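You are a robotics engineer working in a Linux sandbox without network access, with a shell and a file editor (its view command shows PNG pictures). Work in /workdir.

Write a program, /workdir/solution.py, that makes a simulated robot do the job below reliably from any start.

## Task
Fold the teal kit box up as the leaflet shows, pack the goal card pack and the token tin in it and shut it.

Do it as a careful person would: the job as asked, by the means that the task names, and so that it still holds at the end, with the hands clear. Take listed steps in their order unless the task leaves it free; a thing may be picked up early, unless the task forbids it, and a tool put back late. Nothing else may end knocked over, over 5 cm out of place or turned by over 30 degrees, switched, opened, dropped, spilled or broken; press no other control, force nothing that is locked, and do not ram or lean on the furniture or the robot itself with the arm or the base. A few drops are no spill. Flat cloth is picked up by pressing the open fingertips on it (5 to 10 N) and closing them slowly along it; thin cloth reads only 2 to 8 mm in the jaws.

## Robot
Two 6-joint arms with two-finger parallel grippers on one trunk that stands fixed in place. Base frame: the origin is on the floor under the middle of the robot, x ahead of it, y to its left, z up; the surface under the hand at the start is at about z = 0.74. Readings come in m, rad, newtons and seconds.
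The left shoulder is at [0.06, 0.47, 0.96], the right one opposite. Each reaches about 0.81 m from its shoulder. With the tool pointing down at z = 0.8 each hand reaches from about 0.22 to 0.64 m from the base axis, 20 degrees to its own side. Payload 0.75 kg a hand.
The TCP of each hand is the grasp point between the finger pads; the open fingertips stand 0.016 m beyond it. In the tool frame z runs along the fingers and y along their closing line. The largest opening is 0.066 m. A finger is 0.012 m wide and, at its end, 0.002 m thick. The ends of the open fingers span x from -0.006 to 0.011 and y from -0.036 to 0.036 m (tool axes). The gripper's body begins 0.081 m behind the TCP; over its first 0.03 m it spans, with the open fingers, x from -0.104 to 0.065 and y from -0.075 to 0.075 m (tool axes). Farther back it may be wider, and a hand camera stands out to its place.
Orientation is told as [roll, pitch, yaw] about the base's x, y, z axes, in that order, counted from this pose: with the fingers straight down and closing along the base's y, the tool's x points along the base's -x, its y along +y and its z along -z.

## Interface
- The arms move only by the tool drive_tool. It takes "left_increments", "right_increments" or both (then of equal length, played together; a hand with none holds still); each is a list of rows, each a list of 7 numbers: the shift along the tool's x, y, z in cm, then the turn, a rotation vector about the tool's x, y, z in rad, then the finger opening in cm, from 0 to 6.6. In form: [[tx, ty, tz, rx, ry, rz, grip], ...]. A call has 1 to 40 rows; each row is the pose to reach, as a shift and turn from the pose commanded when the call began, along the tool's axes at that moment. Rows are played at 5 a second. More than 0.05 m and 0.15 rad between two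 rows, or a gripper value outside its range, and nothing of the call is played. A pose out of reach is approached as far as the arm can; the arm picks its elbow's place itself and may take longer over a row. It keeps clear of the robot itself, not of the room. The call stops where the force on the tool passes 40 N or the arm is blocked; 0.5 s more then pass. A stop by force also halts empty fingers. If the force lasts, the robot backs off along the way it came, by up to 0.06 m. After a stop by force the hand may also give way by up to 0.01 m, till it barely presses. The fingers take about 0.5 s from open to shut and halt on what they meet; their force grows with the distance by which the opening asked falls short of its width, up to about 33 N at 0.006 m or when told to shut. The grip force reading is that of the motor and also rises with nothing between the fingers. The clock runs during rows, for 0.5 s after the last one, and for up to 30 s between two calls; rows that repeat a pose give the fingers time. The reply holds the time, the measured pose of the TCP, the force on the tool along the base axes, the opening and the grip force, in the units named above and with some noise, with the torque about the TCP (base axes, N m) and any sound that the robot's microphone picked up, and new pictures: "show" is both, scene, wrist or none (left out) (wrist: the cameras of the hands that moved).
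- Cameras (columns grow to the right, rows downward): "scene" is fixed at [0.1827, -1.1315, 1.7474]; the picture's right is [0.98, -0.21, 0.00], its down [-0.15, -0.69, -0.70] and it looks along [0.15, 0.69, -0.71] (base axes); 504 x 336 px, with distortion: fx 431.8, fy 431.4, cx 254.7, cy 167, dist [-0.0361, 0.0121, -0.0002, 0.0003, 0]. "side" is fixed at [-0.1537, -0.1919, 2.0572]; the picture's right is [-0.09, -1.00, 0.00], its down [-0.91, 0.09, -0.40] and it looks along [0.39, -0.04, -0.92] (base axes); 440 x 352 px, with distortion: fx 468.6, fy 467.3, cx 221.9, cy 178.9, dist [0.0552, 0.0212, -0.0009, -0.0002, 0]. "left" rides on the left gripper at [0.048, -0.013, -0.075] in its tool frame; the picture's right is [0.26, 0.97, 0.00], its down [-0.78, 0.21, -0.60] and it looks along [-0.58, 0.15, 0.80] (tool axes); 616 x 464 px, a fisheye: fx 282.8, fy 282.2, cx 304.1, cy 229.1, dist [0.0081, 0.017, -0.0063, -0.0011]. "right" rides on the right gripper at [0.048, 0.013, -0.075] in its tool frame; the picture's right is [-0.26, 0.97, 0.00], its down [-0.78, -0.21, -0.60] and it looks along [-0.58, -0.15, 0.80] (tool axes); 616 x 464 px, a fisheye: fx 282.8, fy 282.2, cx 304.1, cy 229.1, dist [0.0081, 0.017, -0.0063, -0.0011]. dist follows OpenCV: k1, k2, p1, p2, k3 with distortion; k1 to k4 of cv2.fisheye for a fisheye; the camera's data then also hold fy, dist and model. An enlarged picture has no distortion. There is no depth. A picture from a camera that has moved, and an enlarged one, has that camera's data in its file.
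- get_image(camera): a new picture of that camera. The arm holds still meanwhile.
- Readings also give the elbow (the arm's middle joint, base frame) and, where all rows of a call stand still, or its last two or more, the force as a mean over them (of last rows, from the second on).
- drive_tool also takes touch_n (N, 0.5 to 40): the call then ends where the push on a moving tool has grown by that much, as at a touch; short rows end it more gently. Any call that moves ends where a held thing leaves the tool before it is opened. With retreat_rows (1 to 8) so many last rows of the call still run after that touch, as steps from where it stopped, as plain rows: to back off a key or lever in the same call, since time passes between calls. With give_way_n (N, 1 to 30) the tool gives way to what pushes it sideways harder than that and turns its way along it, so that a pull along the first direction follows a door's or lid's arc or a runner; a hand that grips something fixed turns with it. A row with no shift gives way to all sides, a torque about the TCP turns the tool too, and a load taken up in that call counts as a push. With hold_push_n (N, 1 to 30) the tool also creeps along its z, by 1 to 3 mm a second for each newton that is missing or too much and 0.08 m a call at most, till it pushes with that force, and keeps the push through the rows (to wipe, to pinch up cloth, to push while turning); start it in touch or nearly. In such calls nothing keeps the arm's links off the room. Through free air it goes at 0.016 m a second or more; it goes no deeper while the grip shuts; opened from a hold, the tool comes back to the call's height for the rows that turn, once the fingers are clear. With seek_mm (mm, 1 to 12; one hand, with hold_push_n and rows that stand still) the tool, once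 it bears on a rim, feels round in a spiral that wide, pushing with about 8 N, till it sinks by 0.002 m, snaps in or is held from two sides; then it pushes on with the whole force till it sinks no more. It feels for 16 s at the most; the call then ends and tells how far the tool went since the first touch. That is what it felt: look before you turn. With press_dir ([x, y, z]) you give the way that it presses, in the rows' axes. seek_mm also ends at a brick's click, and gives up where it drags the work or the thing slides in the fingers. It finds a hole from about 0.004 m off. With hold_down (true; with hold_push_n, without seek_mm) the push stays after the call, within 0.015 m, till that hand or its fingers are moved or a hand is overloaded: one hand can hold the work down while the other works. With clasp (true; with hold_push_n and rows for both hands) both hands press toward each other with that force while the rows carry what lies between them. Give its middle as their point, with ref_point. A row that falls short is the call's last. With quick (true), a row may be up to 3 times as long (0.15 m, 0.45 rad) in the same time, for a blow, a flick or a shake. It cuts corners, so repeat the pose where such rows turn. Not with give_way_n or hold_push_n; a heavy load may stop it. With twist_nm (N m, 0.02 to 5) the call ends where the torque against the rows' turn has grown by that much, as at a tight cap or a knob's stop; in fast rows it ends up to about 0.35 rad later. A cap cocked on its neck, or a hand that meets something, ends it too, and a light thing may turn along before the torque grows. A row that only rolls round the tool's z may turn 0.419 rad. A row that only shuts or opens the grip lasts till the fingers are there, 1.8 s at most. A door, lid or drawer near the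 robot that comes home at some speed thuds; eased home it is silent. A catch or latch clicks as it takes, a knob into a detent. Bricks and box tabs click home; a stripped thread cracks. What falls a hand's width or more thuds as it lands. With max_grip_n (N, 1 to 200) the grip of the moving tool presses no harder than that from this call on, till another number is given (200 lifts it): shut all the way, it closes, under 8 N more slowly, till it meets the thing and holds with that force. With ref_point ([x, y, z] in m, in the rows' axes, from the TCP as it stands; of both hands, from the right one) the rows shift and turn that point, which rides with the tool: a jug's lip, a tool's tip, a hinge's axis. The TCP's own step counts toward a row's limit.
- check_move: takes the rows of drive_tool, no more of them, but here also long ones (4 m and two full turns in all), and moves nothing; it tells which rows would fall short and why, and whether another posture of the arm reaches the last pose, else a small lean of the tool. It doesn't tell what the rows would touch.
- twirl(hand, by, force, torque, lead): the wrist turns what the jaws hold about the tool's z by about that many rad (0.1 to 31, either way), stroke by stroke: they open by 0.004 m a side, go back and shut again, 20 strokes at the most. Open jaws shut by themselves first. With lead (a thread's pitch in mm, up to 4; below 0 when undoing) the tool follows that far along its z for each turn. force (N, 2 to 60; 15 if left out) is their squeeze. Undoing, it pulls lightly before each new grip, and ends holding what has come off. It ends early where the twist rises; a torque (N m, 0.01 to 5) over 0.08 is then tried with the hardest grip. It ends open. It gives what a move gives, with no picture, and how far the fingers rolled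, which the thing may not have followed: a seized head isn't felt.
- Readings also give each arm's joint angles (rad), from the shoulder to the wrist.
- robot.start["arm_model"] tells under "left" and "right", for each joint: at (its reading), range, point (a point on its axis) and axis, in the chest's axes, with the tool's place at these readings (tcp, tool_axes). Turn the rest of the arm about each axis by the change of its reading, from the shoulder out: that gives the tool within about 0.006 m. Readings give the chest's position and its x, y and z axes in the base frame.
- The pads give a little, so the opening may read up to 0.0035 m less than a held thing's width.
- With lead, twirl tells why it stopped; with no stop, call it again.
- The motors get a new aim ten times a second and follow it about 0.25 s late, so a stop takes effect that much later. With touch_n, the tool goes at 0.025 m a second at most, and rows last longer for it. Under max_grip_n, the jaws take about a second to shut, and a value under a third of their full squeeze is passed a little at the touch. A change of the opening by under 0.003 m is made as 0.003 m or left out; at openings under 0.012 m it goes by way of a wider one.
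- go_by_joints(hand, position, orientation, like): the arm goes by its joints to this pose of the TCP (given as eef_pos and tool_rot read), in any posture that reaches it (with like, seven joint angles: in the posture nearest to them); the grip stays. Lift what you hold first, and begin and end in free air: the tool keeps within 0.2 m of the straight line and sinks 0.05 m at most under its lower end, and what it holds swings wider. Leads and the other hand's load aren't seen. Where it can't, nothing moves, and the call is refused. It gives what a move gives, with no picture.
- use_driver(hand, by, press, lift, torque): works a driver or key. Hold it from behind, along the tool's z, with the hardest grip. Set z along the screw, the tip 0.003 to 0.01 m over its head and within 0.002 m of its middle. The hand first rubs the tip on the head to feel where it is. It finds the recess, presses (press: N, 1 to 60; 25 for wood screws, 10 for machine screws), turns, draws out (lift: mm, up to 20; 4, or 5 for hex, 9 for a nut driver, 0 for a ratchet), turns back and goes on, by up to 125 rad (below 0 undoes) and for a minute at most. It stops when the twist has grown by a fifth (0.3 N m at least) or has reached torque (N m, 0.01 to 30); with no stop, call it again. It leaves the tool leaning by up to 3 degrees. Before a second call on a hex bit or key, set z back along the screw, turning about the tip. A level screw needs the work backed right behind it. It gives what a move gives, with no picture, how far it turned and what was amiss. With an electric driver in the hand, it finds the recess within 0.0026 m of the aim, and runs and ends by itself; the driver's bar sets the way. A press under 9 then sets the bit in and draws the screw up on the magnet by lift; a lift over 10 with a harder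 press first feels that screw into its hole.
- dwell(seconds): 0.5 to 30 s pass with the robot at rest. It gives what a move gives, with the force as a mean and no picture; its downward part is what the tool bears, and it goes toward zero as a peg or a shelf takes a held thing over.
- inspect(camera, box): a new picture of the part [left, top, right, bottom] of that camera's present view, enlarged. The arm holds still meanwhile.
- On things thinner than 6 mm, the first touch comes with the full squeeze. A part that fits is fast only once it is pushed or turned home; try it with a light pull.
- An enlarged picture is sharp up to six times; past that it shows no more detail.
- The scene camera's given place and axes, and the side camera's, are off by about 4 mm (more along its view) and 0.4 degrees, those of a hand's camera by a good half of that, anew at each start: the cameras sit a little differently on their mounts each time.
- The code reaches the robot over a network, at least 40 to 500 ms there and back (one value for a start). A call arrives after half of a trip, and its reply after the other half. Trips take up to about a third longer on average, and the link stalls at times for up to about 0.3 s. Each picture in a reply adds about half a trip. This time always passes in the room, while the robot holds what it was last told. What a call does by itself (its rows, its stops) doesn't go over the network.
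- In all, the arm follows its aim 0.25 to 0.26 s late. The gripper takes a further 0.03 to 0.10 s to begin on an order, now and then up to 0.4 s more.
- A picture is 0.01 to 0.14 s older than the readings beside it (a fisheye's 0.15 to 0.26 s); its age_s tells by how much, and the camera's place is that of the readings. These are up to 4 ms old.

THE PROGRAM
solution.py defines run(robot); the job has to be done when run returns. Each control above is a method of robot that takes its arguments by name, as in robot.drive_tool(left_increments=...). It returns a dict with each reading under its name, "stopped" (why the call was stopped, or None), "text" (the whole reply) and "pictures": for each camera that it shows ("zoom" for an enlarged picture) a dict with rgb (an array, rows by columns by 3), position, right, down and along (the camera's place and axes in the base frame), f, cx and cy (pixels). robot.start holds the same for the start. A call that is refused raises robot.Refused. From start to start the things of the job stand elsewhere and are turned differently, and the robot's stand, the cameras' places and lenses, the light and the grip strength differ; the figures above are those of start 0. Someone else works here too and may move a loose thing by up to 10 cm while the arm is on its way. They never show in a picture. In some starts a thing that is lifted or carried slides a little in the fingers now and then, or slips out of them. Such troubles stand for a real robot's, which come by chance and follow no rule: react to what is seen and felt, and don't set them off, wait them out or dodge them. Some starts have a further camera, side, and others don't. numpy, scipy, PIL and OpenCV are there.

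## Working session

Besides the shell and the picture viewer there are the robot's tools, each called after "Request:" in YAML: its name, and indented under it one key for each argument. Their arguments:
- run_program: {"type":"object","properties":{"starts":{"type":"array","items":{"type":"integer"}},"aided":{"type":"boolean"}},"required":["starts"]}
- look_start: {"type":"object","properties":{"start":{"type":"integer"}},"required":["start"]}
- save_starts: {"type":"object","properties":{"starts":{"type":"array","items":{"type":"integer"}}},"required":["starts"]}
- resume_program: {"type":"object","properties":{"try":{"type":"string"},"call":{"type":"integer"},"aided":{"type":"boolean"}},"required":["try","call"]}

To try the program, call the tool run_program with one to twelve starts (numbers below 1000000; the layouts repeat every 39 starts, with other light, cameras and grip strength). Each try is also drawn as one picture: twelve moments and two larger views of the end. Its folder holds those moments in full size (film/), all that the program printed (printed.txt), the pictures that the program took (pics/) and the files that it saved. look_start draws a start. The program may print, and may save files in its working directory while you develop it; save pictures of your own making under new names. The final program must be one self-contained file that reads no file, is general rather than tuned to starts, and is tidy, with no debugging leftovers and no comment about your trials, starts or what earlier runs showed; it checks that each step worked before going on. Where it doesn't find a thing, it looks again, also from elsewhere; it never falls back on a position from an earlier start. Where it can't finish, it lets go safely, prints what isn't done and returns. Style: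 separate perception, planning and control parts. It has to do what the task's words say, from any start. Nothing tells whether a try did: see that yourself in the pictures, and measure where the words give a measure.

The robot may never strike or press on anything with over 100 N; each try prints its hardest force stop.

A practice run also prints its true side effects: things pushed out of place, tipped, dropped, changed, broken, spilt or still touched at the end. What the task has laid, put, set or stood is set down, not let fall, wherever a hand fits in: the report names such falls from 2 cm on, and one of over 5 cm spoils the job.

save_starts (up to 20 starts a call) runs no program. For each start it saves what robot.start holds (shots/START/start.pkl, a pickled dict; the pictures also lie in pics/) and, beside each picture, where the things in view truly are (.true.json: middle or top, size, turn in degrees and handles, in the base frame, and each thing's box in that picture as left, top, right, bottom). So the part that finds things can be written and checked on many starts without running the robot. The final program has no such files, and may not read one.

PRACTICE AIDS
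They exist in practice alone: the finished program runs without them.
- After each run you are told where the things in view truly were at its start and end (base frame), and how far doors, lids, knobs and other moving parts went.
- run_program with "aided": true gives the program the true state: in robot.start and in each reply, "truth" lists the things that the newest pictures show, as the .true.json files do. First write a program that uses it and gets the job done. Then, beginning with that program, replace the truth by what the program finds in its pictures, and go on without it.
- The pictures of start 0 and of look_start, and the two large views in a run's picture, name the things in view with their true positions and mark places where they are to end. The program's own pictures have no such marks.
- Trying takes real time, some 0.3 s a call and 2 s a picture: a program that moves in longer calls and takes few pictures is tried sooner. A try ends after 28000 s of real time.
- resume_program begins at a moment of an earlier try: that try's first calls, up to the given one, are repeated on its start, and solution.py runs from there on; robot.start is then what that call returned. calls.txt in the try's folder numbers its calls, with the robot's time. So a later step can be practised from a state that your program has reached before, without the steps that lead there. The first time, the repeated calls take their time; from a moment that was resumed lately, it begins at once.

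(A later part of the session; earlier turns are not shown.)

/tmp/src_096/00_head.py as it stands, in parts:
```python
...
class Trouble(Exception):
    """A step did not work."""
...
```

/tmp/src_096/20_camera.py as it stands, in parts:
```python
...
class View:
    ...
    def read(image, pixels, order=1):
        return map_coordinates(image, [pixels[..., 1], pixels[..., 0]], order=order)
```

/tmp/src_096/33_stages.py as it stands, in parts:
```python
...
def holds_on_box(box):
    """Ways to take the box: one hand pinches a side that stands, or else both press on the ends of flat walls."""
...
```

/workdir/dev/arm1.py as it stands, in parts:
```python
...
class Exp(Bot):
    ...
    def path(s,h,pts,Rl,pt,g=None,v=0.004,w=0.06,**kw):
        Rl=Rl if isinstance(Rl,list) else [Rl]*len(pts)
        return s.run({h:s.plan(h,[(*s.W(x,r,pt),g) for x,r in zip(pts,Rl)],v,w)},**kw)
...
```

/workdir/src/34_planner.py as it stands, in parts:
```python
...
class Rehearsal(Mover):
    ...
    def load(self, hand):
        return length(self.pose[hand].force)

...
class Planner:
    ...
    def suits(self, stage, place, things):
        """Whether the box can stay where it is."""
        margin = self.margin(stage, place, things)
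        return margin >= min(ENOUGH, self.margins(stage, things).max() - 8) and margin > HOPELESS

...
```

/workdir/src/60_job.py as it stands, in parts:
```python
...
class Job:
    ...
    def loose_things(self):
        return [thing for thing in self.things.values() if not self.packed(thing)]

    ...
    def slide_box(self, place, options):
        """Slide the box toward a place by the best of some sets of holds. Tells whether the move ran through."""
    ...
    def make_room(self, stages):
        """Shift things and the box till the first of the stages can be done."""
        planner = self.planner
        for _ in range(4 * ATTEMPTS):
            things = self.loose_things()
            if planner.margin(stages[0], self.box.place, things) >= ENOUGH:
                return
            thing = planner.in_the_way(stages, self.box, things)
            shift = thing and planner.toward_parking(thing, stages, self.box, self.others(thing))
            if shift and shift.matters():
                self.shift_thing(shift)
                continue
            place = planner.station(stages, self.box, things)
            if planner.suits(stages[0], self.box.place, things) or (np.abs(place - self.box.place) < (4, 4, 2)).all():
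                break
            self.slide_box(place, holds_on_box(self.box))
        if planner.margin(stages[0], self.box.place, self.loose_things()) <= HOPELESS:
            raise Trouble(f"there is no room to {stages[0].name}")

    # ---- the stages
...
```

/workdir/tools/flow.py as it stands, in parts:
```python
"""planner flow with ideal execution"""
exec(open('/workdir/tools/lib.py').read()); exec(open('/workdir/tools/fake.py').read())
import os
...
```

```bash
cd /workdir && export OMP_NUM_THREADS=1; python3 - <<'E'
import sys; sys.path.insert(0,'/workdir/tools'); from sub import sub
sub('src/60_job.py','''        planner = self.planner
        for _ in range(4 * ATTEMPTS):
            things = self.loose_things()
            if planner.margin(stages[0], self.box.place, things) >= ENOUGH:
                return
''','''        planner, stage = self.planner, stages[0]
        for _ in range(4 * ATTEMPTS):
            things = self.loose_things()
            margin = planner.margin(stage, self.box.place, things)
            if margin >= ENOUGH:
                return
''')
sub('src/60_job.py','''            if planner.suits(stages[0], self.box.place, things) or (np.abs(place - self.box.place) < (4, 4, 2)).all():
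                break
            self.slide_box(place, holds_on_box(self.box))
        if planner.margin(stages[0], self.box.place, self.loose_things()) <= HOPELESS:
            raise Trouble(f"there is no room to {stages[0].name}")
''','''            there = (np.abs(place - self.box.place) < (4, 4, 2)).all() and margin > HOPELESS
            if there or planner.suits(stage, self.box.place, things) or planner.margin(stage, place, things) < HOPELESS:
                break
            self.slide_box(place, holds_on_box(self.box))
        if planner.margin(stage, self.box.place, self.loose_things()) <= HOPELESS:
            raise Trouble(f"there is no room to {stage.name}")
''')
E
python3 tools/brief.py 099 1300 | sed -E 's/[NF][bf]e=-?[0-9]+\/-[0-9]+ ?//g; s/hover [0-9]+>[0-9]+ d[0-9]+ //g' | cut -c1-1500; grep -H STOP runs/099_*/trace.txt | cut -c1-220
```

```text
099_start41: room 642 228 432 -262 #0 > lid29 #1 > Fs51 Ffe9 #2 !(left hand): 40 N! d(-20 3 -8) Fs66 Fs83 #3 > Ns49 Nfe9 #4 > !(right hand): 40 N! d(25 15 5) Ns79 Nfe7/0 #5 > Nfe8/0 Fs73 Fbe85 Nfe8/0 #6 > Fs83 Nfe6/0 Ns69 Nbe84 #7 Fs75 Ffe80 #8 > Ns80 Ns71 Nfe80 #9 > iw53 #10 > > ~cc fw89 wt84 iw94 #11 > Nw90 #12 > Fw90 #13 flap55 #14 bw46/39 lid19/32 flap34/55 s78 #15 > !the box may have moved! lid23/32 flap30/55 s79 > flap24/55 s79 [grg2 flap20/55 s75 26 0] [tlg1 flap20/55 s72 -38 4] #16 bw87 lid95 s79 DONE t1108
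099_start43: room 594 282 390 -196 #0 [tlg-8 280 -15] [grg6 !(right hand): 44 N! -149 -320] > lid29 #1 > Fs54 #2 !(left hand): 40 N! d(-18 8 -6) Fs66 Fs83 #3 > !the box may have moved! > Ns39 #4 Ns76 #5 > Fs74 Fbe83 #6 > > Ns67 Nbe84 #7 > Fs74 Ffe75 #8 > Nfe49 Nfe78 #9 > iw53 #10 > > > m0 ~cc fw89 wt86/80 iw93/98 #11 > d(11 0 5) Nw92 #12 > Fw85 #13 flap56 #14 > bw45/39 lid24/31 flap65/57 #15 > [grg19 s77 33 1] [tlp-4 s78 147 -44] [trg13 s76 -38 2] #16 bw87 lid94 DONE t1268
099_start44: room 590 284 374 -192 #0 [trg5 92 -348] [grg-3 128 -441] > lid29 #1 > Fs51 #2 Fs83 #3 > > > Ns53 #4 Ns80 #5 > > Fs75 Fbe88 #6 > > Ns71 Nbe88 #7 > Ffe50 Fs75 Ffe81 #8 > Ns72 Nfe79 #9 > > iw54 #10 > > > m2 ~cc fw89 wt83 iw95 #11 > Nw94 #12 > Fw90 #13 flap59 #14 > bw46/38 lid21/31 #15 > !the box may have moved! lid31 > [grg16 s79 27 -2] [trg17 s77 -39 2] #16 bw87 lid95 DONE t1476
099_start48: room 590 326 372 -150 #0 [tlg-9 267 -34] [glg-13 189 -176] > m1 lid29 #1 > Fs53 #2 Fs81 #3 [glg-14 232 -46] > EXC Trouble('there is no room to crease the near side') [('work', 255), ('g', 59), ('fold', 211), ('prepare', 203), ('make_room', 193)] t308
099_start52: room 638 228 426 -246 #0 > lid29 #1 > Fs53 #2 !(left hand): 40 N! d(-18 6 -5) Fs66 Fs83 #3 > !the box may have moved! > Ns47 #4 m0 Ns80 #5 > Fs74 Fbe86 #6 > Ns70 Nbe86 #7 Fs74 Ffe79 #8 > Nfe49 Nfe80 #9 > iw54 #10 > > > ~cc fw89 wt86/79 iw93/99 #11 > Nw90 #12 > Fw91 #13 flap61 #14 bw45/38 lid21/31 flap70/61 #15 > !the box may have moved! lid26/31 > [glg10 194 80] [glg8 !the fingers haven't got the goal card pack alone! 200 132] [glg7 29 -2] [trg16 s77 -39 -2] #16 bw87 lid95 DONE t1258
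099_start54: room 650 278 444 -214 #0 [grg9 -5 -292] [tlg8 293 69] > lid29 #1 Fs53 Ffe9 #2 Fs82 #3 > Ns36 #4 Ns80 #5 > Fs73 Fbe88 #6 > Ns71 Nbe85 #7 Fs73 Ffe73 #8 > Ns71 Nfe80 #9 > iw54 #10 > > > ~cc fw89 wt86/82 iw96 #11 > Nw93 #12 > Fw88 #13 flap61 #14 bw46/38 lid19/32 flap34/62 s76 #15 > !the box may have moved! lid23/32 flap33/62 s78 > flap27/62 s78 [grg18 !the goal card pack may have moved! flap21/62 57 -360] [grg9 flap21/62 s75 27 -2] [tlg11 flap20/62 s74 217 55] [tlg16 flap21/62 s72 -41 4] #16 bw87 lid95 DONE t1232
099_start81: room 638 278 428 -208 #0 [glg-4 231 42] > lid29 #1 > !the box may have moved! Fs0 Fs53 #2 !the box may have moved! Fs53 Fs83 #3 > Ns40 Nfe9 #4 !(left hand): 40 N! d(14 3 7) Ns65 > !the box may have moved! Ns65 Ns81 #5 > Fs74 Fbe88 #6 > Ns72 Nbe88 #7 Fs74 Ffe81 #8 > Nfe80 #9 > iw54 #10 > > !the box may have moved! ! 830.6 left hand out of reach, approached as far as the arm can: row 12 (row 12: the arm is stretched; short by 0.005 m and 0.0 rad) > > Ns82 !the box may have moved! fw0 wt0 iw54 Nfe79 > > !the box may have moved! fw0 wt=-3/0 iw57/53 Nfe79 > > ~cc fw89 wt86/80 iw93/98 #11 > d(12 -2 5) Nw93 #12 > Fw89 #13 flap60 #14 bw45/40 lid20/30 flap33/61 s77 #15 > lid22/30 flap29/61 s79 [glg6 flap20/61 157 -96] [grg19 !the fingers haven't got the goal card pack alone! flap18/61 126 -160] [grg10 flap18/61 s75 25 0] [tlg8 flap19/61 s74 -41 2] #16 bw87 lid95 DONE t1571
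099_start84: room 710 182 486 -304 #0 > lid29 #1 Fs57 #2 Fs74 +9 Fs75 +17 Fs76 +24 Fs77 #3 > Ns47 #4 Ns79 #5 Fs77 Fbe87 #6 > Ns69 Nbe87 #7 > d(16 9 8) Ffe54 > Fs77 Ffe84 #8 > Nfe81 #9 > iw54 #10 > Fs87 > ~cc fw89 wt86/81 iw97 #11 > Nw62 Nw94 #12 > Fw92 #13 flap61 #14 bw37 lid32 #15 > [grp5 80 -205] [grg19 25 -2] [tlg9 s77 -42 2] #16 > !the box may have moved! s76 > s75 bw87 lid95 DONE t1385
099_start85: room 696 180 488 -300 #0 > d(10 -2 3) lid29 #1 > Fs53 #2 Fs76 +7 Fs77 +13 Fs76 +20 Fs78 #3 > Ns45 #4 Ns80 #5 Fs75 Fbe79 +11 Fbe94 #6 > Ns71 Nbe86 #7 > d(10 4 5) Fs79/86 Ffe96/54 #8 > Ffe96/54 Ffe96/54 Ns71 Nfe80 #9 > Ffe54 iw54 #10 #10 > Ffe81 > Fs87 > ~cc fw89 wt87 iw91 #11 > d(11 0 5) Nw90 #12 > Fw91 #13 flap55 #14 bw46/37 lid19/32 flap63/56 #15 > !the box may have moved! lid32 > [grp-1 208 -181] [grg19 s79 28 -2] [tlg8 s77 -40 2] #16 bw87 lid95 DONE t1280
099_start87: room 590 330 372 -148 #0 [tlg-9 267 -36] [glg-14 193 -140] > m2 lid28 #1 > Fs58 #2 Fs79 +3 !the box may have moved! Fs79 +3 Fs75 +12 !the box may have moved! Fs75 +12 Fs85 #3 [glg-14 221 -63] > EXC Trouble('there is no room to crease the near side') [('work', 255), ('g', 59), ('fold', 211), ('prepare', 203), ('make_room', 193)] t466
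runs/099_start41/trace.txt:59 176.9 swing r(69 -58 28)e(16 -5 3)f(-5 2 -9)w46 F(0 -2 0)g0 l(-29 24 2)e(-3 0 -1)f(3 -1 -17)w52 F(2 -1 3)g0 STOP stopped in row 3 (left hand): th
runs/099_start41/trace.txt:123 339.3 swing r(-63 -58 24)e(1 -5 4)f(3 2 -7)w45 F(-3 -2 5)g0 l(29 24 2)e(3 6 -2)f(-2 -1 -21)w51 F(-1 4 4)g0 STOP stopped in row 3 (right hand): t
runs/099_start43/trace.txt:27 93.7 transfer r(-169 -262 83)e(-6 -2 -77)f(0 0 0)w63 F(-4 -2 8)g0 STOP stopped in row 1 (right hand): t
runs/099_start43/trace.txt:80 237.5 swing r(77 -58 31)e(11 -1 4)f(-6 1 -6)w46 F(1 -4 1)g0 l(-29 24 2)e(-2 1 -1)f(3 -1 -15)w52 F(-1 0 5)g1 STOP stopped in row 3 (left hand): th
runs/099_start52/trace.txt:61 180.7 swing r(69 -58 28)e(16 -4 6)f(-5 2 -9)w46 F(-1 -4 2)g0 l(-29 24 2)e(-1 1 0)f(3 -1 -16)w52 F(-2 2 4)g1 STOP stopped in row 2 (left hand): th
runs/099_start81/trace.txt:128 386.2 swing r(-69 -58 28)e(-12 7 -1)f(3 -2 -3)w45 F(2 1 -1)g0 l(29 24 2)e(2 3 0)f(-2 1 -21)w51 F(2 -1 0)g0 STOP stopped in row 3 (left hand): th
```

```bash
cd /workdir && cat src/50_control.py src/36_views.py; grep -n "def teal_share" -A14 src/22_tracker.py; grep -n "def locate_box" -A32 src/22_tracker.py
```

```text
# ======================================================================================
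# Control
# ======================================================================================

STIFFNESS = 1300 * np.array([43, 265, 227, 10.4, 37, 10.4])    # N mm per rad
SAG = np.array([0, 0.04, 0.032, 0.12, 0.15, 0]) / 1000         # rad per mm of the hand's lever
READING_SIGNS = {LEFT: np.ones(6), RIGHT: vec(-1, 1, 1, -1, 1, -1)}
FRICTION = np.array([0.0017, 0.002, 0.0075, 0.003, 0.003, 0.003])
MOST_ROWS, MOST_SHORT = 40, (0.012, 0.04)                      # of one call; m and rad


def point_jacobian(hand, joints, point):
    """How a point of the tool moves with each joint."""
    tcp, axes, pivots, directions = forward(hand, joints)
    return np.cross(directions, tcp + axes @ point - pivots).T


class Arm:
    """Turns true poses into commands that allow for the soft, rubbing joints."""

    def __init__(self, calibration):
        self.hand, self.calibration = calibration.hand, calibration
        self.command = self.joints = self.anchor = self.sliding = None

    def restart(self, tcp, axes):
        self.command = Pose(tcp, axes, OPEN, np.zeros(3), TIP)
        self.joints = self.anchor = inverse(self.hand, tcp, axes)
        self.sliding = np.zeros(6)

    def resting(self, tcp, axes):
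        """The command under which the arm stays at a pose that is read."""
        joints = inverse(self.hand, tcp, axes)
        return Pose(*forward(self.hand, joints - SAG * self.lever(joints))[:2], OPEN, np.zeros(3), np.zeros(3))

    def lever(self, joints):
        """The lever of the hand's weight about each joint."""
        return -point_jacobian(self.hand, joints, vec(0, 0, -120))[2]

    def joints_at(self, pose):
        joints = self.calibration.readings(pose.tcp, pose.axes)
        if (np.abs(joints - JOINT_RANGE.mean(1)) > np.ptp(JOINT_RANGE, axis=1) / 2 - 0.01).any() \
                or length(self.calibration.tool(joints)[0] - pose.tcp) > 1:
            raise Trouble(f"a pose is out of the {self.hand} arm's reach")
        return joints

    def arch(self, goal):
        """Joint angles on the way to a pose; the shoulder keeps the hand up till it is nearly there."""
        path = np.linspace(self.joints, self.joints_at(goal), 41)
        tcps = np.array([forward(self.hand, joints)[0] for joints in path])
        first, last, shares = tcps[0, 2], tcps[-1, 2], np.linspace(0, 1, len(path))
        heights = first + (last - first) * shares ** 4 if first > last else last + (first - last) * (1 - shares) ** 4
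        path[:, 1] -= np.maximum(heights - tcps[:, 2], 0) / length((tcps - SHOULDER[self.hand])[:, :2])
        return path

    def commands(self, path):
        """The poses to command, beginning with the last one, so that the hand goes through the true ones."""
        commands = [self.command]
        for pose in path:
            self.joints = joints = self.joints_at(pose)
            moved = np.abs(joints - self.anchor) > 0.002
            self.sliding = np.where(moved, np.sign(joints - self.anchor), self.sliding)
            self.anchor = np.where(moved, joints, self.anchor)
            lever = self.lever(joints)
            friction = FRICTION + vec(0, 2.8e-5 * abs(lever[1]), 0, 0, 0, 0)
            load = pose.force @ point_jacobian(self.hand, joints, pose.point) / STIFFNESS
            tcp, axes = forward(self.hand, joints - SAG * lever + friction * self.sliding + load)[:2]
            commands.append(pose._replace(tcp=tcp, axes=axes, point=np.zeros(3)))
        self.command = commands[-1]
        return commands


def increment(first, pose):
    """A row of drive_tool."""
    row = *((pose.tcp - first.tcp) @ first.axes / 10), *rotation_vector(first.axes.T @ pose.axes), pose.grip / 10
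    return [float(value) for value in row[:6]] + [float(np.clip(row[6], 0, OPEN / 10))]


def row_size(first, second):
    """A step's size as a share of the longest row."""
    return max(length(second.tcp - first.tcp) / 48, length(rotation_vector(first.axes.T @ second.axes)) / 0.145)


class Hands(Mover):
    """Plays moves on the robot."""

    def __init__(self, robot, calibrations, on_arrival):
        super().__init__()
        self.robot, self.reply, self.holding, self.on_arrival = robot, robot.start, None, on_arrival
        self.arms = {hand: Arm(calibrations[hand]) for hand in HANDS}
        self.unsure = False     # whether the robot's command may differ from the one that was sent

    def call(self, control, **arguments):
        self.reply = control(**arguments)
        self.clicks += str(self.reply.get("heard")).count("click")

    def reset(self, hand):
        """Go by joints to where the hand is, so that the robot's command is known."""
        tcp, axes = tool_pose(self.reply, hand)
        joints, arm = inverse(hand, tcp, axes), self.arms[hand]
        self.call(self.robot.go_by_joints, hand=hand, position=(tcp / 1000).tolist(),
                  orientation=Rotation.from_matrix(axes @ TOOL_DOWN).as_euler("xyz").tolist(),
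                  like=np.insert(joints * READING_SIGNS[hand], 2, 0).tolist())
        arm.restart(tcp, axes)
        self.pose[hand] = Pose(*arm.calibration.tool(joints), self.width(hand), np.zeros(3), TIP)

    def nudge(self, shifts, **options):
        """Shift hands by (base frame vector, opening), from wherever the robot has them."""
        count = int(max(length(shift) for shift, _ in shifts.values()) / 8) + 3
        rows = {}
        for hand, (shift, grip) in shifts.items():
            steps = np.linspace(0, shift @ tool_pose(self.reply, hand)[1] / 10, count)
            rows[hand + "_increments"] = [[*step.tolist(), 0, 0, 0, grip / 10] for step in steps]
        self.call(self.robot.drive_tool, **rows, **options)

    def back_off(self):
        """After a move that went wrong: set down what is held, let go, and get the hands up into free air."""
        self.call(self.robot.dwell, seconds=0.5)
        if self.holding and self.width(self.holding) > 40:
            height = tool_pose(self.reply, self.holding)[0][2] - TABLE
            self.nudge({self.holding: (-height * UP, SHUT)}, touch_n=8)
        self.holding, self.unsure = None, False
        grips = {hand: float(min(self.width(hand) + 12, OPEN)) for hand in HANDS}
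        self.nudge({hand: (8 * UP, grips[hand]) for hand in HANDS}, max_grip_n=200)
        for back, up in ((35, 10), (10, 70)):
            low = [hand for hand in HANDS if tool_pose(self.reply, hand)[0][2] < TABLE + 150]
            if low:
                self.nudge({hand: (up * UP - back * tool_pose(self.reply, hand)[1][:, 2], grips[hand]) for hand in low})
        for _ in range(ATTEMPTS):
            try:
                for hand in HANDS:
                    self.reset(hand)
                return
            except self.robot.Refused:
                self.nudge({LEFT: (vec(10, 40, 25), grips[LEFT]), RIGHT: (vec(10, -40, 25), grips[RIGHT])})
        raise Trouble("the arms are stuck")

    def recalibrated(self):
        for hand, arm in self.arms.items():
            tcp, axes = arm.calibration.tool(arm.joints)
            self.pose[hand] = self.pose[hand]._replace(tcp=tcp, axes=axes)

    def play(self, paths, **options):
        count = max(map(len, paths.values()))
        for hand, path in paths.items():
            path += path[-1:] * (count - len(path))
            for pose in path:
                self.arms[hand].joints_at(pose)
        commands = {hand: self.arms[hand].commands(path) for hand, path in paths.items()}
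        self.pose.update({hand: path[-1] for hand, path in paths.items()})
        self.send_all(commands, **options)

    def send_all(self, commands, **options):
        while commands:
            commands = self.send(commands, options)

    def send(self, commands, options):
        """Make one call; the first commands are those that the robot has. Returns what is left to send."""
        steps = [list(zip(poses, poses[1:])) for poses in commands.values()]
        parts = [1 + int(max(row_size(*step) for step in together)) for together in zip(*steps)]
        commands = {hand: poses[:1] + [self.between(a, b, (k + 1) / n) for a, b, n in zip(poses, poses[1:], parts)
                                       for k in range(n)] for hand, poses in commands.items()}
        rows = {hand + "_increments": [increment(poses[0], pose) for pose in poses[1:MOST_ROWS + 1]]
                for hand, poses in commands.items()}
        last = sum(parts) <= MOST_ROWS
        try:
            self.call(self.robot.drive_tool, **rows, **{k: v for k, v in options.items() if last or k != "show"})
        except self.robot.Refused as refusal:
            raise Stopped(str(refusal)) from refusal
        stop = self.reply["stopped"] or ""
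        if "left the tool" in stop and not self.holding:
            # A panel has come away from the fingers, as it may; the robot now holds both hands where they are.
            row = min(int(re.search(r"row (\d+)", stop)[1]), sum(parts))
            self.send_all({hand: [arm.resting(*tool_pose(self.reply, hand)),
                                  commands[hand][row] if hand in commands else arm.command]
                           for hand, arm in self.arms.items()})
            return {hand: poses[row:] for hand, poses in commands.items() if poses[row + 1:]}
        shortfalls = re.findall(r"short by ([\d.]+) m and ([\d.]+) rad", self.reply["text"])
        if stop or (np.array(shortfalls, float).reshape(-1, 2) > MOST_SHORT).any():
            raise Stopped(stop or "the robot could not follow a move")
        self.unsure |= "out of reach" in self.reply["text"]
        return {} if last else {hand: poses[MOST_ROWS:] for hand, poses in commands.items()}

    def travel(self, rest=0, **ways):
        """Go through free air by the joints, staying high on the way; options of drive_tool may come along."""
        if self.unsure:
            self.back_off()
        options = {key: ways.pop(key) for key in list(ways) if key not in HANDS}
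        goals = {hand: self.goal(self.pose[hand], way) for hand, way in ways.items()}
        arches = {hand: self.arms[hand].arch(goal) for hand, goal in goals.items()}
        sizes = []
        for hand, arch in arches.items():
            poses = [self.arms[hand].calibration.tool(joints) for joints in arch]
            sizes.append([max(length(b - a) / 28, length(rotation_vector(axes_a.T @ axes_b)) / 0.115, 1e-4)
                          for (a, axes_a), (b, axes_b) in zip(poses, poses[1:])])
        covered = np.r_[0, np.cumsum(np.max(sizes, 0))]
        count = int(covered[-1]) + 1
        marks = covered[-1] * np.r_[np.arange(1, count) / count, 1 - 0.3 / count, np.ones(1 + rest)]
        self.play({hand: [Pose(*self.arms[hand].calibration.tool(joints), *goals[hand][2:])
                          for joints in np.transpose([np.interp(marks, covered, joint) for joint in arch.T])]
                   for hand, arch in arches.items()}, **options)
        # The robot may drop its command after a jolt without a word; the hands then miss their aims.
        self.unsure |= rest > 0 and max(length(self.tip(hand) - self.aim(hand)) for hand in ways) > 10

    def approach(self, **ways):
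        """Go to where a step begins, and have the cameras check what lies below."""
        self.travel(rest=1, show="wrist", **ways)
        self.on_arrival([(hand, self.reply["pictures"][hand]) for hand in ways])

    def width(self, hand):
        return 1000 * self.reply[hand + "_width"]

    def load(self, hand):
        return length(vec(*self.reply[hand + "_force"]))

    def tip(self, hand):
        """Where the hand's working point has got to, in the box frame."""
        tcp, axes = self.arms[hand].calibration.tool(inverse(hand, *tool_pose(self.reply, hand)))
        return self.work.to_own(tcp + axes @ self.pose[hand].point)

    def missing(self, hand):
        """The force that would bring the working point to its aim, in box axes."""
        jacobian = point_jacobian(hand, self.arms[hand].joints, self.pose[hand].point)
        compliance = jacobian / STIFFNESS @ jacobian.T + 0.3 * np.eye(3)
        return np.linalg.solve(compliance, self.work.axes @ (self.aim(hand) - self.tip(hand))) @ self.work.axes


GROUND = Box()

# Shifts from the left hand's lookout, and its heading, pitch and roll, for the pictures that calibrate it.
SURVEY = [((-10, 10, -85), (0, 0, -50)), ((-20, 0, -105), (30, 10, -25)), ((-10, 20, -75), (-15, -20, 0)),
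          ((10, 40, -85), (-70, -5, 0)), ((0, 20, -75), (-90, 45, 0)), ((0, 20, -45), (-125, 15, 0)),
          ((-40, 0, -105), (-20, 25, 0)), ((0, 0, 0), (0, 0, 0))]

# Pitches of the hands, and their shifts outward, from which they look for a thing that isn't seen.
SEARCH = [(12, 60), (-22, 0), (-22, 110), (-9, 220), (12, 170), (-35, 50)]


def lookouts(box, shift=(0, 0, 0), angles=(0, 0, 0)):
    """Waypoints in the base frame from which the hands' cameras see the box; the right mirrors the left."""
    x, z = np.clip(box.place[0], 290, 400), max(215, box.outline()[:, 2].max() - TABLE + 55)
    nearest, ways = SHOULDER[LEFT][1] - np.sqrt(585 ** 2 - z ** 2 - (x - SHOULDER[LEFT][0]) ** 2), {}
    for hand, s, aside in ((LEFT, 1, 150), (RIGHT, -1, 110)):
        at = vec(x, max(s * box.place[1] + aside, nearest), z) + shift
        ways[hand] = Way(at * (1, s, 1), attitude(*vec(*angles) * (s, 1, s)), TIP, OPEN, FREE)
    return ways


def nodding(box, pitch, outward=0):
    """The lookouts, with the hands pitched about their wrists."""
    return lookouts(box, (216 * sin(pitch), outward, 0), (0, pitch, 0))


def aside(box, hand, work):
    """Where an idle hand waits, in the frame of the work."""
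    way = lookouts(box)[hand]
    at = GROUND.to_base((310, 320 * np.sign(SHOULDER[hand][1]), way.at[2]))
    return way._replace(at=work.to_own(at), axes=work.axes.T @ way.axes)


115:def teal_share(views, box):
116-    """Of the places where the box should be seen, the share that is teal."""
117-    cover = np.concatenate([view.read(view.cover, view.project(box.points()), 0) for view in views])
118-    return (cover > 0).sum() / ((cover != 0).sum() + 1)
119-
120-
121-def silhouette(view, box):
122-    """The pixels that the box covers."""
123-    points, mask = box.outline(), np.zeros(view.teal.shape, np.uint8)
124-    pixels = np.round(8 * view.project(points)).astype(np.int32)
125-    for index in range(len(NAMES)):
126-        outline = pixels[EDGE_SAMPLES[:, 0] == index]
127-        cv2.fillPoly(mask, [outline], 1, shift=3)
128-        cv2.polylines(mask, [outline], True, 1, 2, shift=3)
129-    return mask > 0
96:def locate_box(views, box, span, swing, stages=3):
97-    """Coarse search for the place at which the box covers the most teal and the least table."""
98-    points = box.to_own(box.points()).astype(np.float32)
99-    step, turn_step = 18.0, 7.0
100-    for stage in range(stages):
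101-        grid = np.arange(-(span // step), span // step + 1) * step
102-        shifts = np.array([(x, y, 0) for x in grid for y in grid], np.float32)
103-        chosen = points[::3] if stage == 0 else points
104-        best = []
105-        for turn in np.arange(-(swing // turn_step), swing // turn_step + 1) * turn_step:
106-            cloud = chosen @ about(2, box.state[2] + turn).T + box.origin + shifts[:, None]
107-            score = sum(view.read(view.cover, view.project(cloud), 0).mean(1) for view in views) / len(views)
108-            score -= 0.0002 * (length(shifts) + 2 * abs(turn))
109-            best.append((score.max(), *shifts[score.argmax(), :2], turn))
110-        box = box.moved(box.place + max(best)[1:])
111-        span, swing, step, turn_step = 1.5 * step, 1.5 * turn_step, step / 2.5, turn_step / 2.5
112-    return box
113-
114-
115-def teal_share(views, box):
116-    """Of the places where the box should be seen, the share that is teal."""
117-    cover = np.concatenate([view.read(view.cover, view.project(box.points()), 0) for view in views])
118-    return (cover > 0).sum() / ((cover != 0).sum() + 1)
119-
120-
121-def silhouette(view, box):
122-    """The pixels that the box covers."""
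123-    points, mask = box.outline(), np.zeros(view.teal.shape, np.uint8)
124-    pixels = np.round(8 * view.project(points)).astype(np.int32)
125-    for index in range(len(NAMES)):
126-        outline = pixels[EDGE_SAMPLES[:, 0] == index]
127-        cv2.fillPoly(mask, [outline], 1, shift=3)
128-        cv2.polylines(mask, [outline], True, 1, 2, shift=3)
```

```bash
cd /workdir && for f in runs/08[3-9]*/out.txt runs/09*/out.txt; do grep -A1 "box may have moved" $f | grep " see " | sed -E 's/.*moved \(([^)]*)\).*/\1/' | awk -v f=$f '{d=sqrt($1*$1+$2*$2); if (d>8) print f, $0; else n++} END {if (n) printf "%s false %d\n", f, n}'; done | sed 's/runs.//; s/.out.txt//' | tr '\n' ';'; echo; grep -A3 -H "k may have moved\|n may have moved" runs/08[3-9]*/out.txt runs/09*/out.txt | grep -v " see \|hover" | cut -c1-170 | head -30; sed -n 20,30p runs/099_start43/trace.txt | cut -c1-150
```

```text
083_start13 false 1;083_start14 false 1;083_start16 false 3;083_start17 false 2;083_start19 false 2;083_start3 false 1;091_start14 false 1;091_start4 false 2;091_start5 false 2;091_start7 false 1;091_start8 false 2;091_start9 false 1;096_start18 false 1;096_start41 false 1;096_start49 false 1;096_start54 false 1;096_start7 false 1;099_start41 false 1;099_start43 false 1;099_start44 false 1;099_start52 false 2;099_start54 false 1;099_start81 false 5;099_start84 false 1;099_start85 false 1;099_start87 false 2;
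runs/083_start16/out.txt:Trying again: the goal card pack may have moved
runs/083_start16/out.txt-   now (326 -337 -29) own (-19 -360 0) true (324 -336 -29) z0
runs/083_start16/out.txt-  goal card pack right grip p0 (326 -337 -29)>(333 26 6) m7
--
runs/083_start9/out.txt:Trying again: the token tin may have moved
runs/083_start9/out.txt-EXC Trouble("the token tin isn't found") [('work', 242), ('g', 59), ('fold', 200), ('prepare', 190), ('make_room', 173), ('shift_thing', 83), ('sh
runs/083_start9/out.txt-t 940 wall 952 cpu 57 calls 337
--
runs/091_start16/out.txt:Trying again: the goal card pack may have moved
runs/091_start16/out.txt-   now (326 -337 -27) own (-19 -360 0) true (323 -335 -29) z0
runs/091_start16/out.txt-  goal card pack right grip p0 (326 -337 -27)>(334 27 6) m8
--
runs/091_start19/out.txt:Trying again: the goal card pack may have moved
runs/091_start19/out.txt-   now (519 87 -34) own (212 50 0) true (522 83 149) z0
runs/091_start19/out.txt-  goal card pack left press p14 (519 87 -34)>(500 120 -30) m6
--
runs/091_start9/out.txt:Trying again: the goal card pack may have moved
runs/091_start9/out.txt-   now (301 -316 60) own (-58 -320 0) true (305 -317 -120) z0
runs/091_start9/out.txt-  goal card pack right grip p0 (301 -316 240)>(333 14 189) m9
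--
runs/096_start11/out.txt:Trying again: the goal card pack may have moved
runs/096_start11/out.txt-   now (492 -118 0) own (74 -158 0) true (489 -121 -1) z0
runs/096_start11/out.txt-  goal card pack right grip p0 (492 -118 180)>(373 -4 210) m10
--
runs/096_start43/out.txt:Trying again: the goal card pack may have moved
runs/096_start43/out.txt-   ! 83.9 right hand out of reach, approached as far as the arm can: row 8 (row 8: the arm is stretched; short by 0.009 m and 0.0 rad)
runs/096_start43/out.txt-   now (485 -75 1) own (123 -172 0) true (482 -78 2) z0
--
runs/096_start54/out.txt:Trying again: the goal card pack may have moved
runs/096_start54/out.txt-   now (365 -315 -90) own (59 -354 0) true (358 -316 91) z0
22 78.0 transfer r(0 0 32)e(0 -1 -3)f(0 0 0)w66 F(2 1 3)g0
23 79.8 transfer r(0 0 10)e(-2 -1 -3)f(0 0 0)w66 F(-1 0 2)g0
24 82.5 transfer r(0 0 10)e(-2 -2 -5)f(0 0 0)w55 F(-4 -3 3)g10
25 90.7 transfer r(-169 -262 13)e(-2 1 -1)f(0 0 0)w55 F(1 0 2)g9
26 92.9 transfer r(-169 -264 4)e(-2 0 2)f(0 0 0)w55 F(-6 -2 18)g9
27 93.7 transfer r(-169 -262 83)e(-6 -2 -77)f(0 0 0)w63 F(-4 -2 8)g0 STOP stopped in row 1 (right hand): t
34 107.2 attempt l(259 163 215)e(0 -1 -1)f(0 0 0)w66 F(-4 5 -3)g0 r(259 -97 215)e(-1 1 1)f(0 0 0)w66 F(-6 -7 -2)g0
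35 109.0 attempt l(327 163 215)e(0 -1 0)f(0 0 0)w66 F(-2 3 0)g0 r(327 -97 215)e(0 2 2)f(0 0 0)w66 F(-3 -6 -1)g0
36 113.1 action l(72 103 77)e(0 0 -1)f(0 0 0)w66 F(0 3 2)g0 r(-72 -106 77)e(-1 1 -1)f(0 0 0)w66 F(0 2 3)g0
37 117.0 slide l(72 93 2)e(-1 1 -1)f(0 0 -17)w0 F(0 -1 19)g25 r(-72 -93 2)e(0 0 1)f(0 0 -17)w0 F(-1 4 23)g25
38 119.9 slide l(185 56 2)e(3 1 -2)f(5 -2 -17)w0 F(-10 9 20)g25 r(-20 -59 2)e(2 -2 1)f(5 3 -17)w0 F(-11 -7 22)g25
```

```bash
cd /workdir && cat > /tmp/x.py <<'E'
import glob,re,numpy as np
k=0
for f in sorted(glob.glob('runs/0[7-9]*/out.txt')):
    L=open(f).read().split('\n')
    if not L or 'room' not in L[0]: continue
    k+=1
    P=[list(map(float,p.split()[:2])) for p in re.findall(r'\(([^)]*)\)',L[0])]
    cur={'goal':P[1],'toke':P[2]}; name=None
    for l in L:
        m=re.match(r'  (goal|toke).* p\d+ \(([^)]*)\)>',l)
        if m:
            name=m[1]; p=list(map(float,m[2].split()[:2])); d=np.hypot(*(np.array(p)-cur[name]))
            if d>15: print(f[5:-8],name,cur[name],p)
        m=re.match(r'   now \(([^)]*)\)',l)
        if m: cur[name]=list(map(float,m[1].split()[:2]))
        m=re.match(r'  \d+ see \(.*\) moved \(([^)]*)\) true',l)
        if m and np.hypot(*list(map(float,m[1].split()[:2])))>35: print(f[5:-8],l[:100])
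print(k)
E
python3 /tmp/x.py; grep -il "moved\|someone" runs/09*/printed.txt | head; ls runs/099_start43; sed -n 24,28p runs/099_start43/calls.txt | cut -c1-400
```

```text
073_start1   69 see (323 -10 -13) moved (33 13 12) true(320 -14 -13 z1 t0) s97
073_start10   175 see (317 64 -5) moved (25 -30 19) true(320 67 -5 z1 t0) s98
073_start10   416 see (411 68 29) moved (7 44 11) true(413 71 29 z1 t0) Ffe=8/-6 s94
073_start10   439 see (411 68 29) moved (7 44 11) true(413 71 29 z1 t0) Ffe=7/-6 s95
073_start10   462 see (411 68 29) moved (7 44 11) true(413 71 29 z1 t0) Ffe=8/-6 s94
073_start10   485 see (411 68 29) moved (7 44 11) true(413 71 29 z1 t0) Ffe=8/-6 s94
073_start10   508 see (411 68 29) moved (7 44 11) true(413 71 29 z1 t0) Ffe=8/-6 s94
073_start10   532 see (411 68 29) moved (7 44 11) true(413 71 29 z1 t0) Ffe=7/-6 s94
073_start10   554 see (411 68 29) moved (7 44 11) true(413 71 29 z1 t0) Ffe=8/-6 s94
073_start10   578 see (411 68 29) moved (7 44 11) true(413 71 29 z1 t0) Ffe=8/-6 s95
073_start10   853 see (449 122 29) moved (16 38 -7) true(451 125 29 z1 t0) Ns=65/64 s93
073_start10   876 see (449 122 29) moved (17 42 17) true(451 125 29 z1 t0) s93
073_start10   900 see (449 122 29) moved (17 42 17) true(451 125 29 z1 t0) s94
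073_start10   923 see (449 122 29) moved (17 42 17) true(451 125 29 z1 t0) s93
073_start10   947 see (449 122 29) moved (17 42 17) true(451 125 29 z1 t0) s93
073_start10   971 see (450 123 29) moved (18 43 17) true(451 125 29 z1 t0) s93
073_start10   995 see (449 122 29) moved (17 42 17) true(451 125 29 z1 t0) s93
073_start10   1018 see (449 122 29) moved (17 42 17) true(451 125 29 z1 t0) s93
073_start10   1042 see (449 122 29) moved (17 42 17) true(451 125 29 z1 t0) s94
078_start10   1089 see (345 -136 10) moved (0 -59 10) true(350 -141 2 z1 t0) bw=22 lid=17/27 flap=84/62 Fw=77/98
078_start16   262 see (297 115 -16) moved (19 -35 20) true(295 118 -16 z1 t0) s95
078_start16   1418 see (339 -89 6) moved (-7 -44 6) true(338 -86 6 z0 t0) bw=43/38 lid=23/29 s86
078_start16   1446 see (343 -66 29) moved (37 -90 23) true(351 -83 28 z0 t0) bw=44/28 flap=46/57 Fw=100/79 s81
078_start16 toke [264.0, 18.0] [283.0, -30.0]
078_start16   1926 see (346 -69 6) moved (12 -38 -1) true(345 -66 5 z0 t0) bw=0/49 lid=92/31 flap=61/69 Fw=76/78
078_start3 goal [531.0, -41.0] [546.0, -34.0]
083_start14   428 see (285 79 -3) moved (-26 -50 14) true(283 78 -3 z1 t0) Fs=71/70 s95
083_start16 goal [326.0, -337.0] [346.0, -332.0]
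083_start9 toke [545.0, 137.0] [515.0, 230.0]
083_start9   902 see (382 44 -17) moved (22 -61 1) true(388 54 -17 z9 t6) fw=4/50 wt=3/-4 iw=91/25 Fs=87/68 Ffe
091_start11   579 see (393 30 -5) moved (2 43 5) true(392 28 -6 z1 t0) fw=52/52 wt=2/1 iw=53/54 Ffe=80/79 Ns=79/
091_start11   676 see (389 64 0) moved (-4 35 5) true(387 62 0 z1 t0) fw=55/54 wt=0/6 iw=59/54 Fs=78/78 Ffe=79/7
091_start11   794 see (372 73 4) moved (-5 37 4) true(371 67 4 z1 t0) fw=50/55 wt=3/6 iw=63/54 Fs=79/78 Ffe=82/7
091_start16 goal [328.0, -331.0] [346.0, -330.0]
091_start18   854 see (351 -107 -15) moved (-36 51 -20) true(346 -104 -15 z1 t0) Fw=79/78 s92
091_start19 goal [520.0, 85.0] [517.0, 105.0]
091_start4   1316 see (272 -43 -5) moved (-34 -65 -11) true(271 -45 -5 z0 t0) Nw=116/94 s83
091_start7   313 see (273 164 29) moved (-162 150 -3) true(215 40 -21 z1 t3) Ffe=-6/6 s56
091_start7   457 see (272 34 3) moved (41 -12 22) true(269 34 2 z2 t0) bw=2/-2 s93
091_start9   896 see (318 44 -11) moved (12 47 7) true(322 45 -11 z1 t0) fw=54/53 wt=2/1 iw=54/55 Ns=80/79 s89
091_start9 toke [544.0, 140.0] [521.0, 194.0]
096_start41 toke [547.0, -3.0] [564.0, 6.0]
096_start44   1046 see (327 -68 -17) moved (-49 20 -35) true(325 -71 -17 z0 t0) Fw=73/72 s89
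096_start9 toke [544.0, 140.0] [516.0, 132.0]
099_start41 toke [547.0, -4.0] [565.0, 6.0]
58
calls.txt
film
film.png
hov.pkl
looks.pkl
marks.pkl
out.txt
pics
printed.txt
solution.py
trace.txt
24 82.5 s drive_tool
25 90.7 s drive_tool
26 92.9 s drive_tool
27 93.7 s drive_tool
28 94.8 s dwell
```

```bash
cd /workdir && cat src/20_camera.py; sed -n 129,200p src/22_tracker.py; cat tools/replay.py; ls runs/099_start81/pics | head -5; cat runs/099_start81/pics/$(ls runs/099_start81/pics | grep json | sed -n 10p) | head -c 700
```

```text
# ======================================================================================
# Perception
# ======================================================================================

class Calibration:
    """Errors of an arm's joint readings (6), of its camera's mount (3 + 3) and of its foot (3).

    It also keeps the table's colour as that camera sees it.
    """

    SPREAD = np.repeat([0.02, 0.05, 3.0, 0.005, 2.5], 3)

    def __init__(self, hand, start):
        self.hand = hand
        self.errors = np.zeros(len(self.SPREAD))
        self.wood = np.ones(3)
        tcp, axes = tool_pose(start, hand)
        place, camera_axes = self.stated(start["pictures"][hand])
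        self.mount = (place - tcp) @ axes, axes.T @ camera_axes

    @staticmethod
    def stated(picture):
        axes = np.array([picture["right"], picture["down"], picture["along"]]).T
        return 1000 * np.array(picture["position"]), Rotation.from_matrix(axes).as_matrix()

    def joints(self, picture):
        """The joint readings at which a picture was taken."""
        place, camera_axes = self.stated(picture)
        axes = camera_axes @ self.mount[1].T
        return inverse(self.hand, place - axes @ self.mount[0], axes)

    def tool(self, joints):
        """The true TCP and tool axes at given joint readings."""
        tcp, axes, _, _ = forward(self.hand, joints + self.errors[:6])
        return tcp + self.errors[12:], axes

    def readings(self, tcp, axes):
        """The joint readings at which the tool truly has this pose."""
        return inverse(self.hand, tcp - self.errors[12:], axes) - self.errors[:6]

    def camera(self, joints):
        """The camera's true place and axes."""
        tcp, axes = self.tool(joints)
        return tcp + axes @ (self.mount[0] + self.errors[6:9]), axes @ rotation(self.errors[9:12]) @ self.mount[1]


class View:
    """A picture of a hand's fisheye camera with its colour maps."""

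    def __init__(self, picture, calibration):
        self.hand, self.wood = calibration.hand, calibration.wood
        self.joints = calibration.joints(picture)
        self.place, self.axes = calibration.camera(self.joints)
        self.focal = vec(picture["f"], picture["fy"])
        self.centre = vec(picture["cx"], picture["cy"])
        self.distortion = picture["dist"]
        self.rgb = rgb = cv2.GaussianBlur(np.asarray(picture["rgb"], np.float32), (0, 0), 0.7)
        self.contrast = (rgb[..., 1] + rgb[..., 2]) / 2 - rgb[..., 0]
        self.teal = self.contrast / (rgb.mean(-1) + 12)
        self.known = self.unobstructed(calibration)
        self.cover = self.known * np.where(self.teal > 0.25, 1, -2).astype(np.float32)

    def unobstructed(self, calibration):
        """1 where neither the camera's own open fingers nor other dark robot parts are in the way."""
        light = self.rgb.max(-1)
        dark = (light < 0.55 * np.median(light[:len(light) // 2])) & (self.teal < 0.25)
        blocked = cv2.morphologyEx(dark.astype(np.uint8), cv2.MORPH_OPEN, np.ones((9, 9), np.uint8))
        place, axes = calibration.mount[0] + calibration.errors[6:9], calibration.mount[1]
        for finger in fingers(OPEN):
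            ribs = np.linspace(finger[:4], finger[4:] + (finger[4:] - finger[:4]) * 0.3, 12).reshape(-1, 3)
            hull = cv2.convexHull(self.pixels((ribs - place) @ axes).astype(np.int32))
            cv2.fillConvexPoly(blocked, hull, 1)
            cv2.polylines(blocked, [hull], True, 1, 12)
        return 1 - cv2.dilate(blocked, np.ones((7, 7), np.uint8)).astype(np.float32)

    def pixels(self, points):
        """Pixels of points that are given in the camera's own axes."""
        radius = np.hypot(points[..., 0], points[..., 1]) + 1e-9
        angle = np.arctan2(radius, points[..., 2])
        bent = angle * np.polyval([*self.distortion[::-1], 1], np.minimum(angle, 1.4) ** 2)
        return points[..., :2] * (bent / radius)[..., None] * self.focal + self.centre

    def project(self, points):
        return self.pixels((points - self.place) @ self.axes)

    @staticmethod
    def read(image, pixels, order=1):
        return map_coordinates(image, [pixels[..., 1], pixels[..., 0]], order=order)


    return mask > 0


def agreement(views, box, hinges=HINGES):
    """The edges that are found on the panels beyond some hinges, less the area where box and teal differ."""
    moving = CARRIES[:, [HINGES.index(hinge) for hinge in hinges]].any(1)
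    edges, score = EDGE_SAMPLES[moving[EDGE_SAMPLES[:, 0].astype(int)]], 0
    for view in views:
        _, _, pixels, normals = visible_edges(view, box, edges)
        offset, found = find_edges(view, pixels, normals, 2.5)
        score += (found / (1 + (offset / 2) ** 2)).sum()
        score -= view.known[silhouette(view, box) != (view.teal > 0.25)].sum() / 40
    return score


def scan_hinge(views, box, hinge, angles, pull=0.0):
    """Set a hinge to the angle that agrees best with the pictures; a pull holds it back."""
    return max((box.folded({hinge: angle}) for angle in angles),
               key=lambda trial: agreement(views, trial, [hinge]) - pull * abs(trial[hinge] - box[hinge]))


def refine_box(views, box, reaches=(4, 3, 2, 2)):
    held = box.held()
    spreads = np.r_[20, 20, 8, [0.5 if hinge in held else 4 for hinge in HINGES]]
    return fit_box(views, box.settled(), spreads, reaches).box


def level_lid(views, box):
    """Measure the lid of a shut box by the angle at which both hands' cameras agree on its print."""
    grid = np.array(list(product([NAMES.index("lid")], np.arange(-70, 71, 2), np.arange(125, 240, 2))))

    def likeness(trial):
        points, prints, counts = trial.points(grid) + MID * UP, np.zeros((2, len(grid))), np.zeros((2, len(grid)))
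        for view in views:
            pixels = view.project(points)
            known = view.read(view.known, pixels)
            prints[HANDS.index(view.hand)] += known * view.read(view.teal, pixels)
            counts[HANDS.index(view.hand)] += known
        seen = counts.min(0) > 0.9
        return np.corrcoef(prints[:, seen] / counts[:, seen])[0, 1] if seen.sum() > 500 else 0

    best = max((box.folded({"back wall": 87, "lid": angle}) for angle in range(66, 102)), key=likeness)
    return best if likeness(best) > 0.6 else box


def rescan(views, box, loose):
    """Try the loose hinges at any angle, and the free folds as if they had been knocked."""
    for hinge in loose:
        box = scan_hinge(views, box, hinge, np.arange(-8, 141, 4))
    for hinge in (*FRONT_EARS, *BACK_EARS, *WINGS, "flap"):
        if box[hinge] > 45 and hinge not in (*loose, *box.held()):
            box = scan_hinge(views, box, hinge, box[hinge] + np.arange(-40, 21, 5), 0.5)
    return refine_box(views, box)


def track_box(views, guess, loose=()):
    """Find the box round a guess; where the front wall is among the loose hinges, it may not be rolled at all."""
    guesses = [guess]
    if "front wall" in loose:
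        guesses += [guess.folded(dict.fromkeys((*SIDES, *FRONT_EARS), 80) | {"front wall": angle, "wall top": 0,
                                                                             "inner wall": 55}) for angle in (5, 45)]
    found = [refine_box(views, locate_box(views, trial, 126, 28), (8, 5, 3)) for trial in guesses]
    expected = refine_box(views, found[0])
    box = max([expected, *[rescan(views, box, loose) for box in found]],
              key=lambda box: agreement(views, box) + 5 * (box is expected))
    return level_lid(views, box) if box.shut() else box
"""helpers: a run's pictures from its pics folder"""
exec(open('/workdir/tools/lib.py').read())
from PIL import Image
import resource
I=lambda a:' '.join('%d'%round(x) for x in a)
def pic(f):
    d=json.load(open(f[:-4]+'.json')); d['rgb']=np.array(Image.open(f).convert('RGB')); return d
def run_pics(run,n=999):
    fs=sorted(glob.glob('/workdir/runs/%s/pics/*_left.png'%run)+glob.glob('/workdir/runs/%s/pics/*_right.png'%run))
    fs=[f for f in fs if not os.path.basename(f).startswith('000')][:n]
    return [(f[:-4].split('_')[-1],pic(f)) for f in fs]
def cals(): return {h:Calibration(h,start(0)) for h in HANDS}
def surveyed(run):
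    P=run_pics(run,18); C=cals(); V=lambda P:[View(p,C[h]) for h,p in P]
    box=locate_box(V(P[:2]),Box((340,0,0)),240,90); box,agree=calibrate(P,C,box)
    for h,c in C.items(): c.wood=wood_colour(V([q for q in P if q[0]==h]),box)
    return P,C,box,agree
def mem(): return resource.getrusage(resource.RUSAGE_SELF).ru_maxrss//1024
def cached(n):
    run,c,state,agree=pickle.load(open('/workdir/dev/surv/%d.pkl'%n,'rb')); C=cals()
    for h in HANDS: vars(C[h]).update(c[h])
    P=run_pics(run,18); return [View(p,C[h]) for h,p in P],Box(state),C,run
def all_cached(): return sorted(int(os.path.basename(f)[:-4]) for f in glob.glob('/workdir/dev/surv/*.pkl'))
000_left.json
000_left.png
000_right.json
000_right.png
000_scene.json
{"position": [0.2521, -0.1017, 0.9303], "right": [0.6472, 0.6123, 0.4541], "down": [0.3236, -0.7601, 0.5635], "along": [0.6902, -0.2177, -0.6901], "f": 282.8, "cx": 304.1, "cy": 229.1, "fy": 282.2, "dist": [0.0081, 0.017, -0.0063, -0.0011], "model": "fisheye", "age_s": 0.189}
```

```bash
cd /workdir && ls runs/099_start81/pics | grep png | sed -n 20,32p | tr '\n' ' '; sed -n 1,30p runs/099_start81/calls.txt | tr '\n' ';'; python3 - <<'E'
import pickle
H=pickle.load(open('/workdir/runs/099_start81/hov.pkl','rb')); print(len(H),[(h[0],h[2]) for h in H[:4]])
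E
ls runs/099_start81/pics | grep -c png; ls runs/099_start81/pics | tail -3
```

```text
013_right.png 015_left.png 015_right.png 016_left.png 016_right.png 026_left.png 026_right.png 028_left.png 028_right.png 029_left.png 029_right.png 039_left.png 039_right.png 1 0.9 s go_by_joints;2 2.0 s go_by_joints;3 4.1 s drive_tool;4 9.0 s drive_tool;5 12.7 s drive_tool;6 16.7 s drive_tool;7 20.4 s drive_tool;8 24.3 s drive_tool;9 27.7 s drive_tool;10 33.0 s drive_tool;11 36.4 s drive_tool;12 53.4 s drive_tool;13 56.1 s drive_tool;14 58.4 s drive_tool;15 61.1 s drive_tool;16 64.1 s drive_tool;17 66.6 s drive_tool;18 70.5 s drive_tool;19 75.0 s drive_tool;20 77.5 s drive_tool;21 82.5 s drive_tool;22 87.1 s drive_tool;23 89.7 s drive_tool;24 91.0 s drive_tool;25 92.3 s drive_tool;26 93.6 s drive_tool;27 96.5 s drive_tool;28 99.8 s drive_tool;29 102.2 s drive_tool;30 108.0 s drive_tool;41 [(0, [82.5]), (0, [108.0]), (1, [138.5]), (1, [164.0])]
298
565_left.png
565_right.json
565_right.png
```

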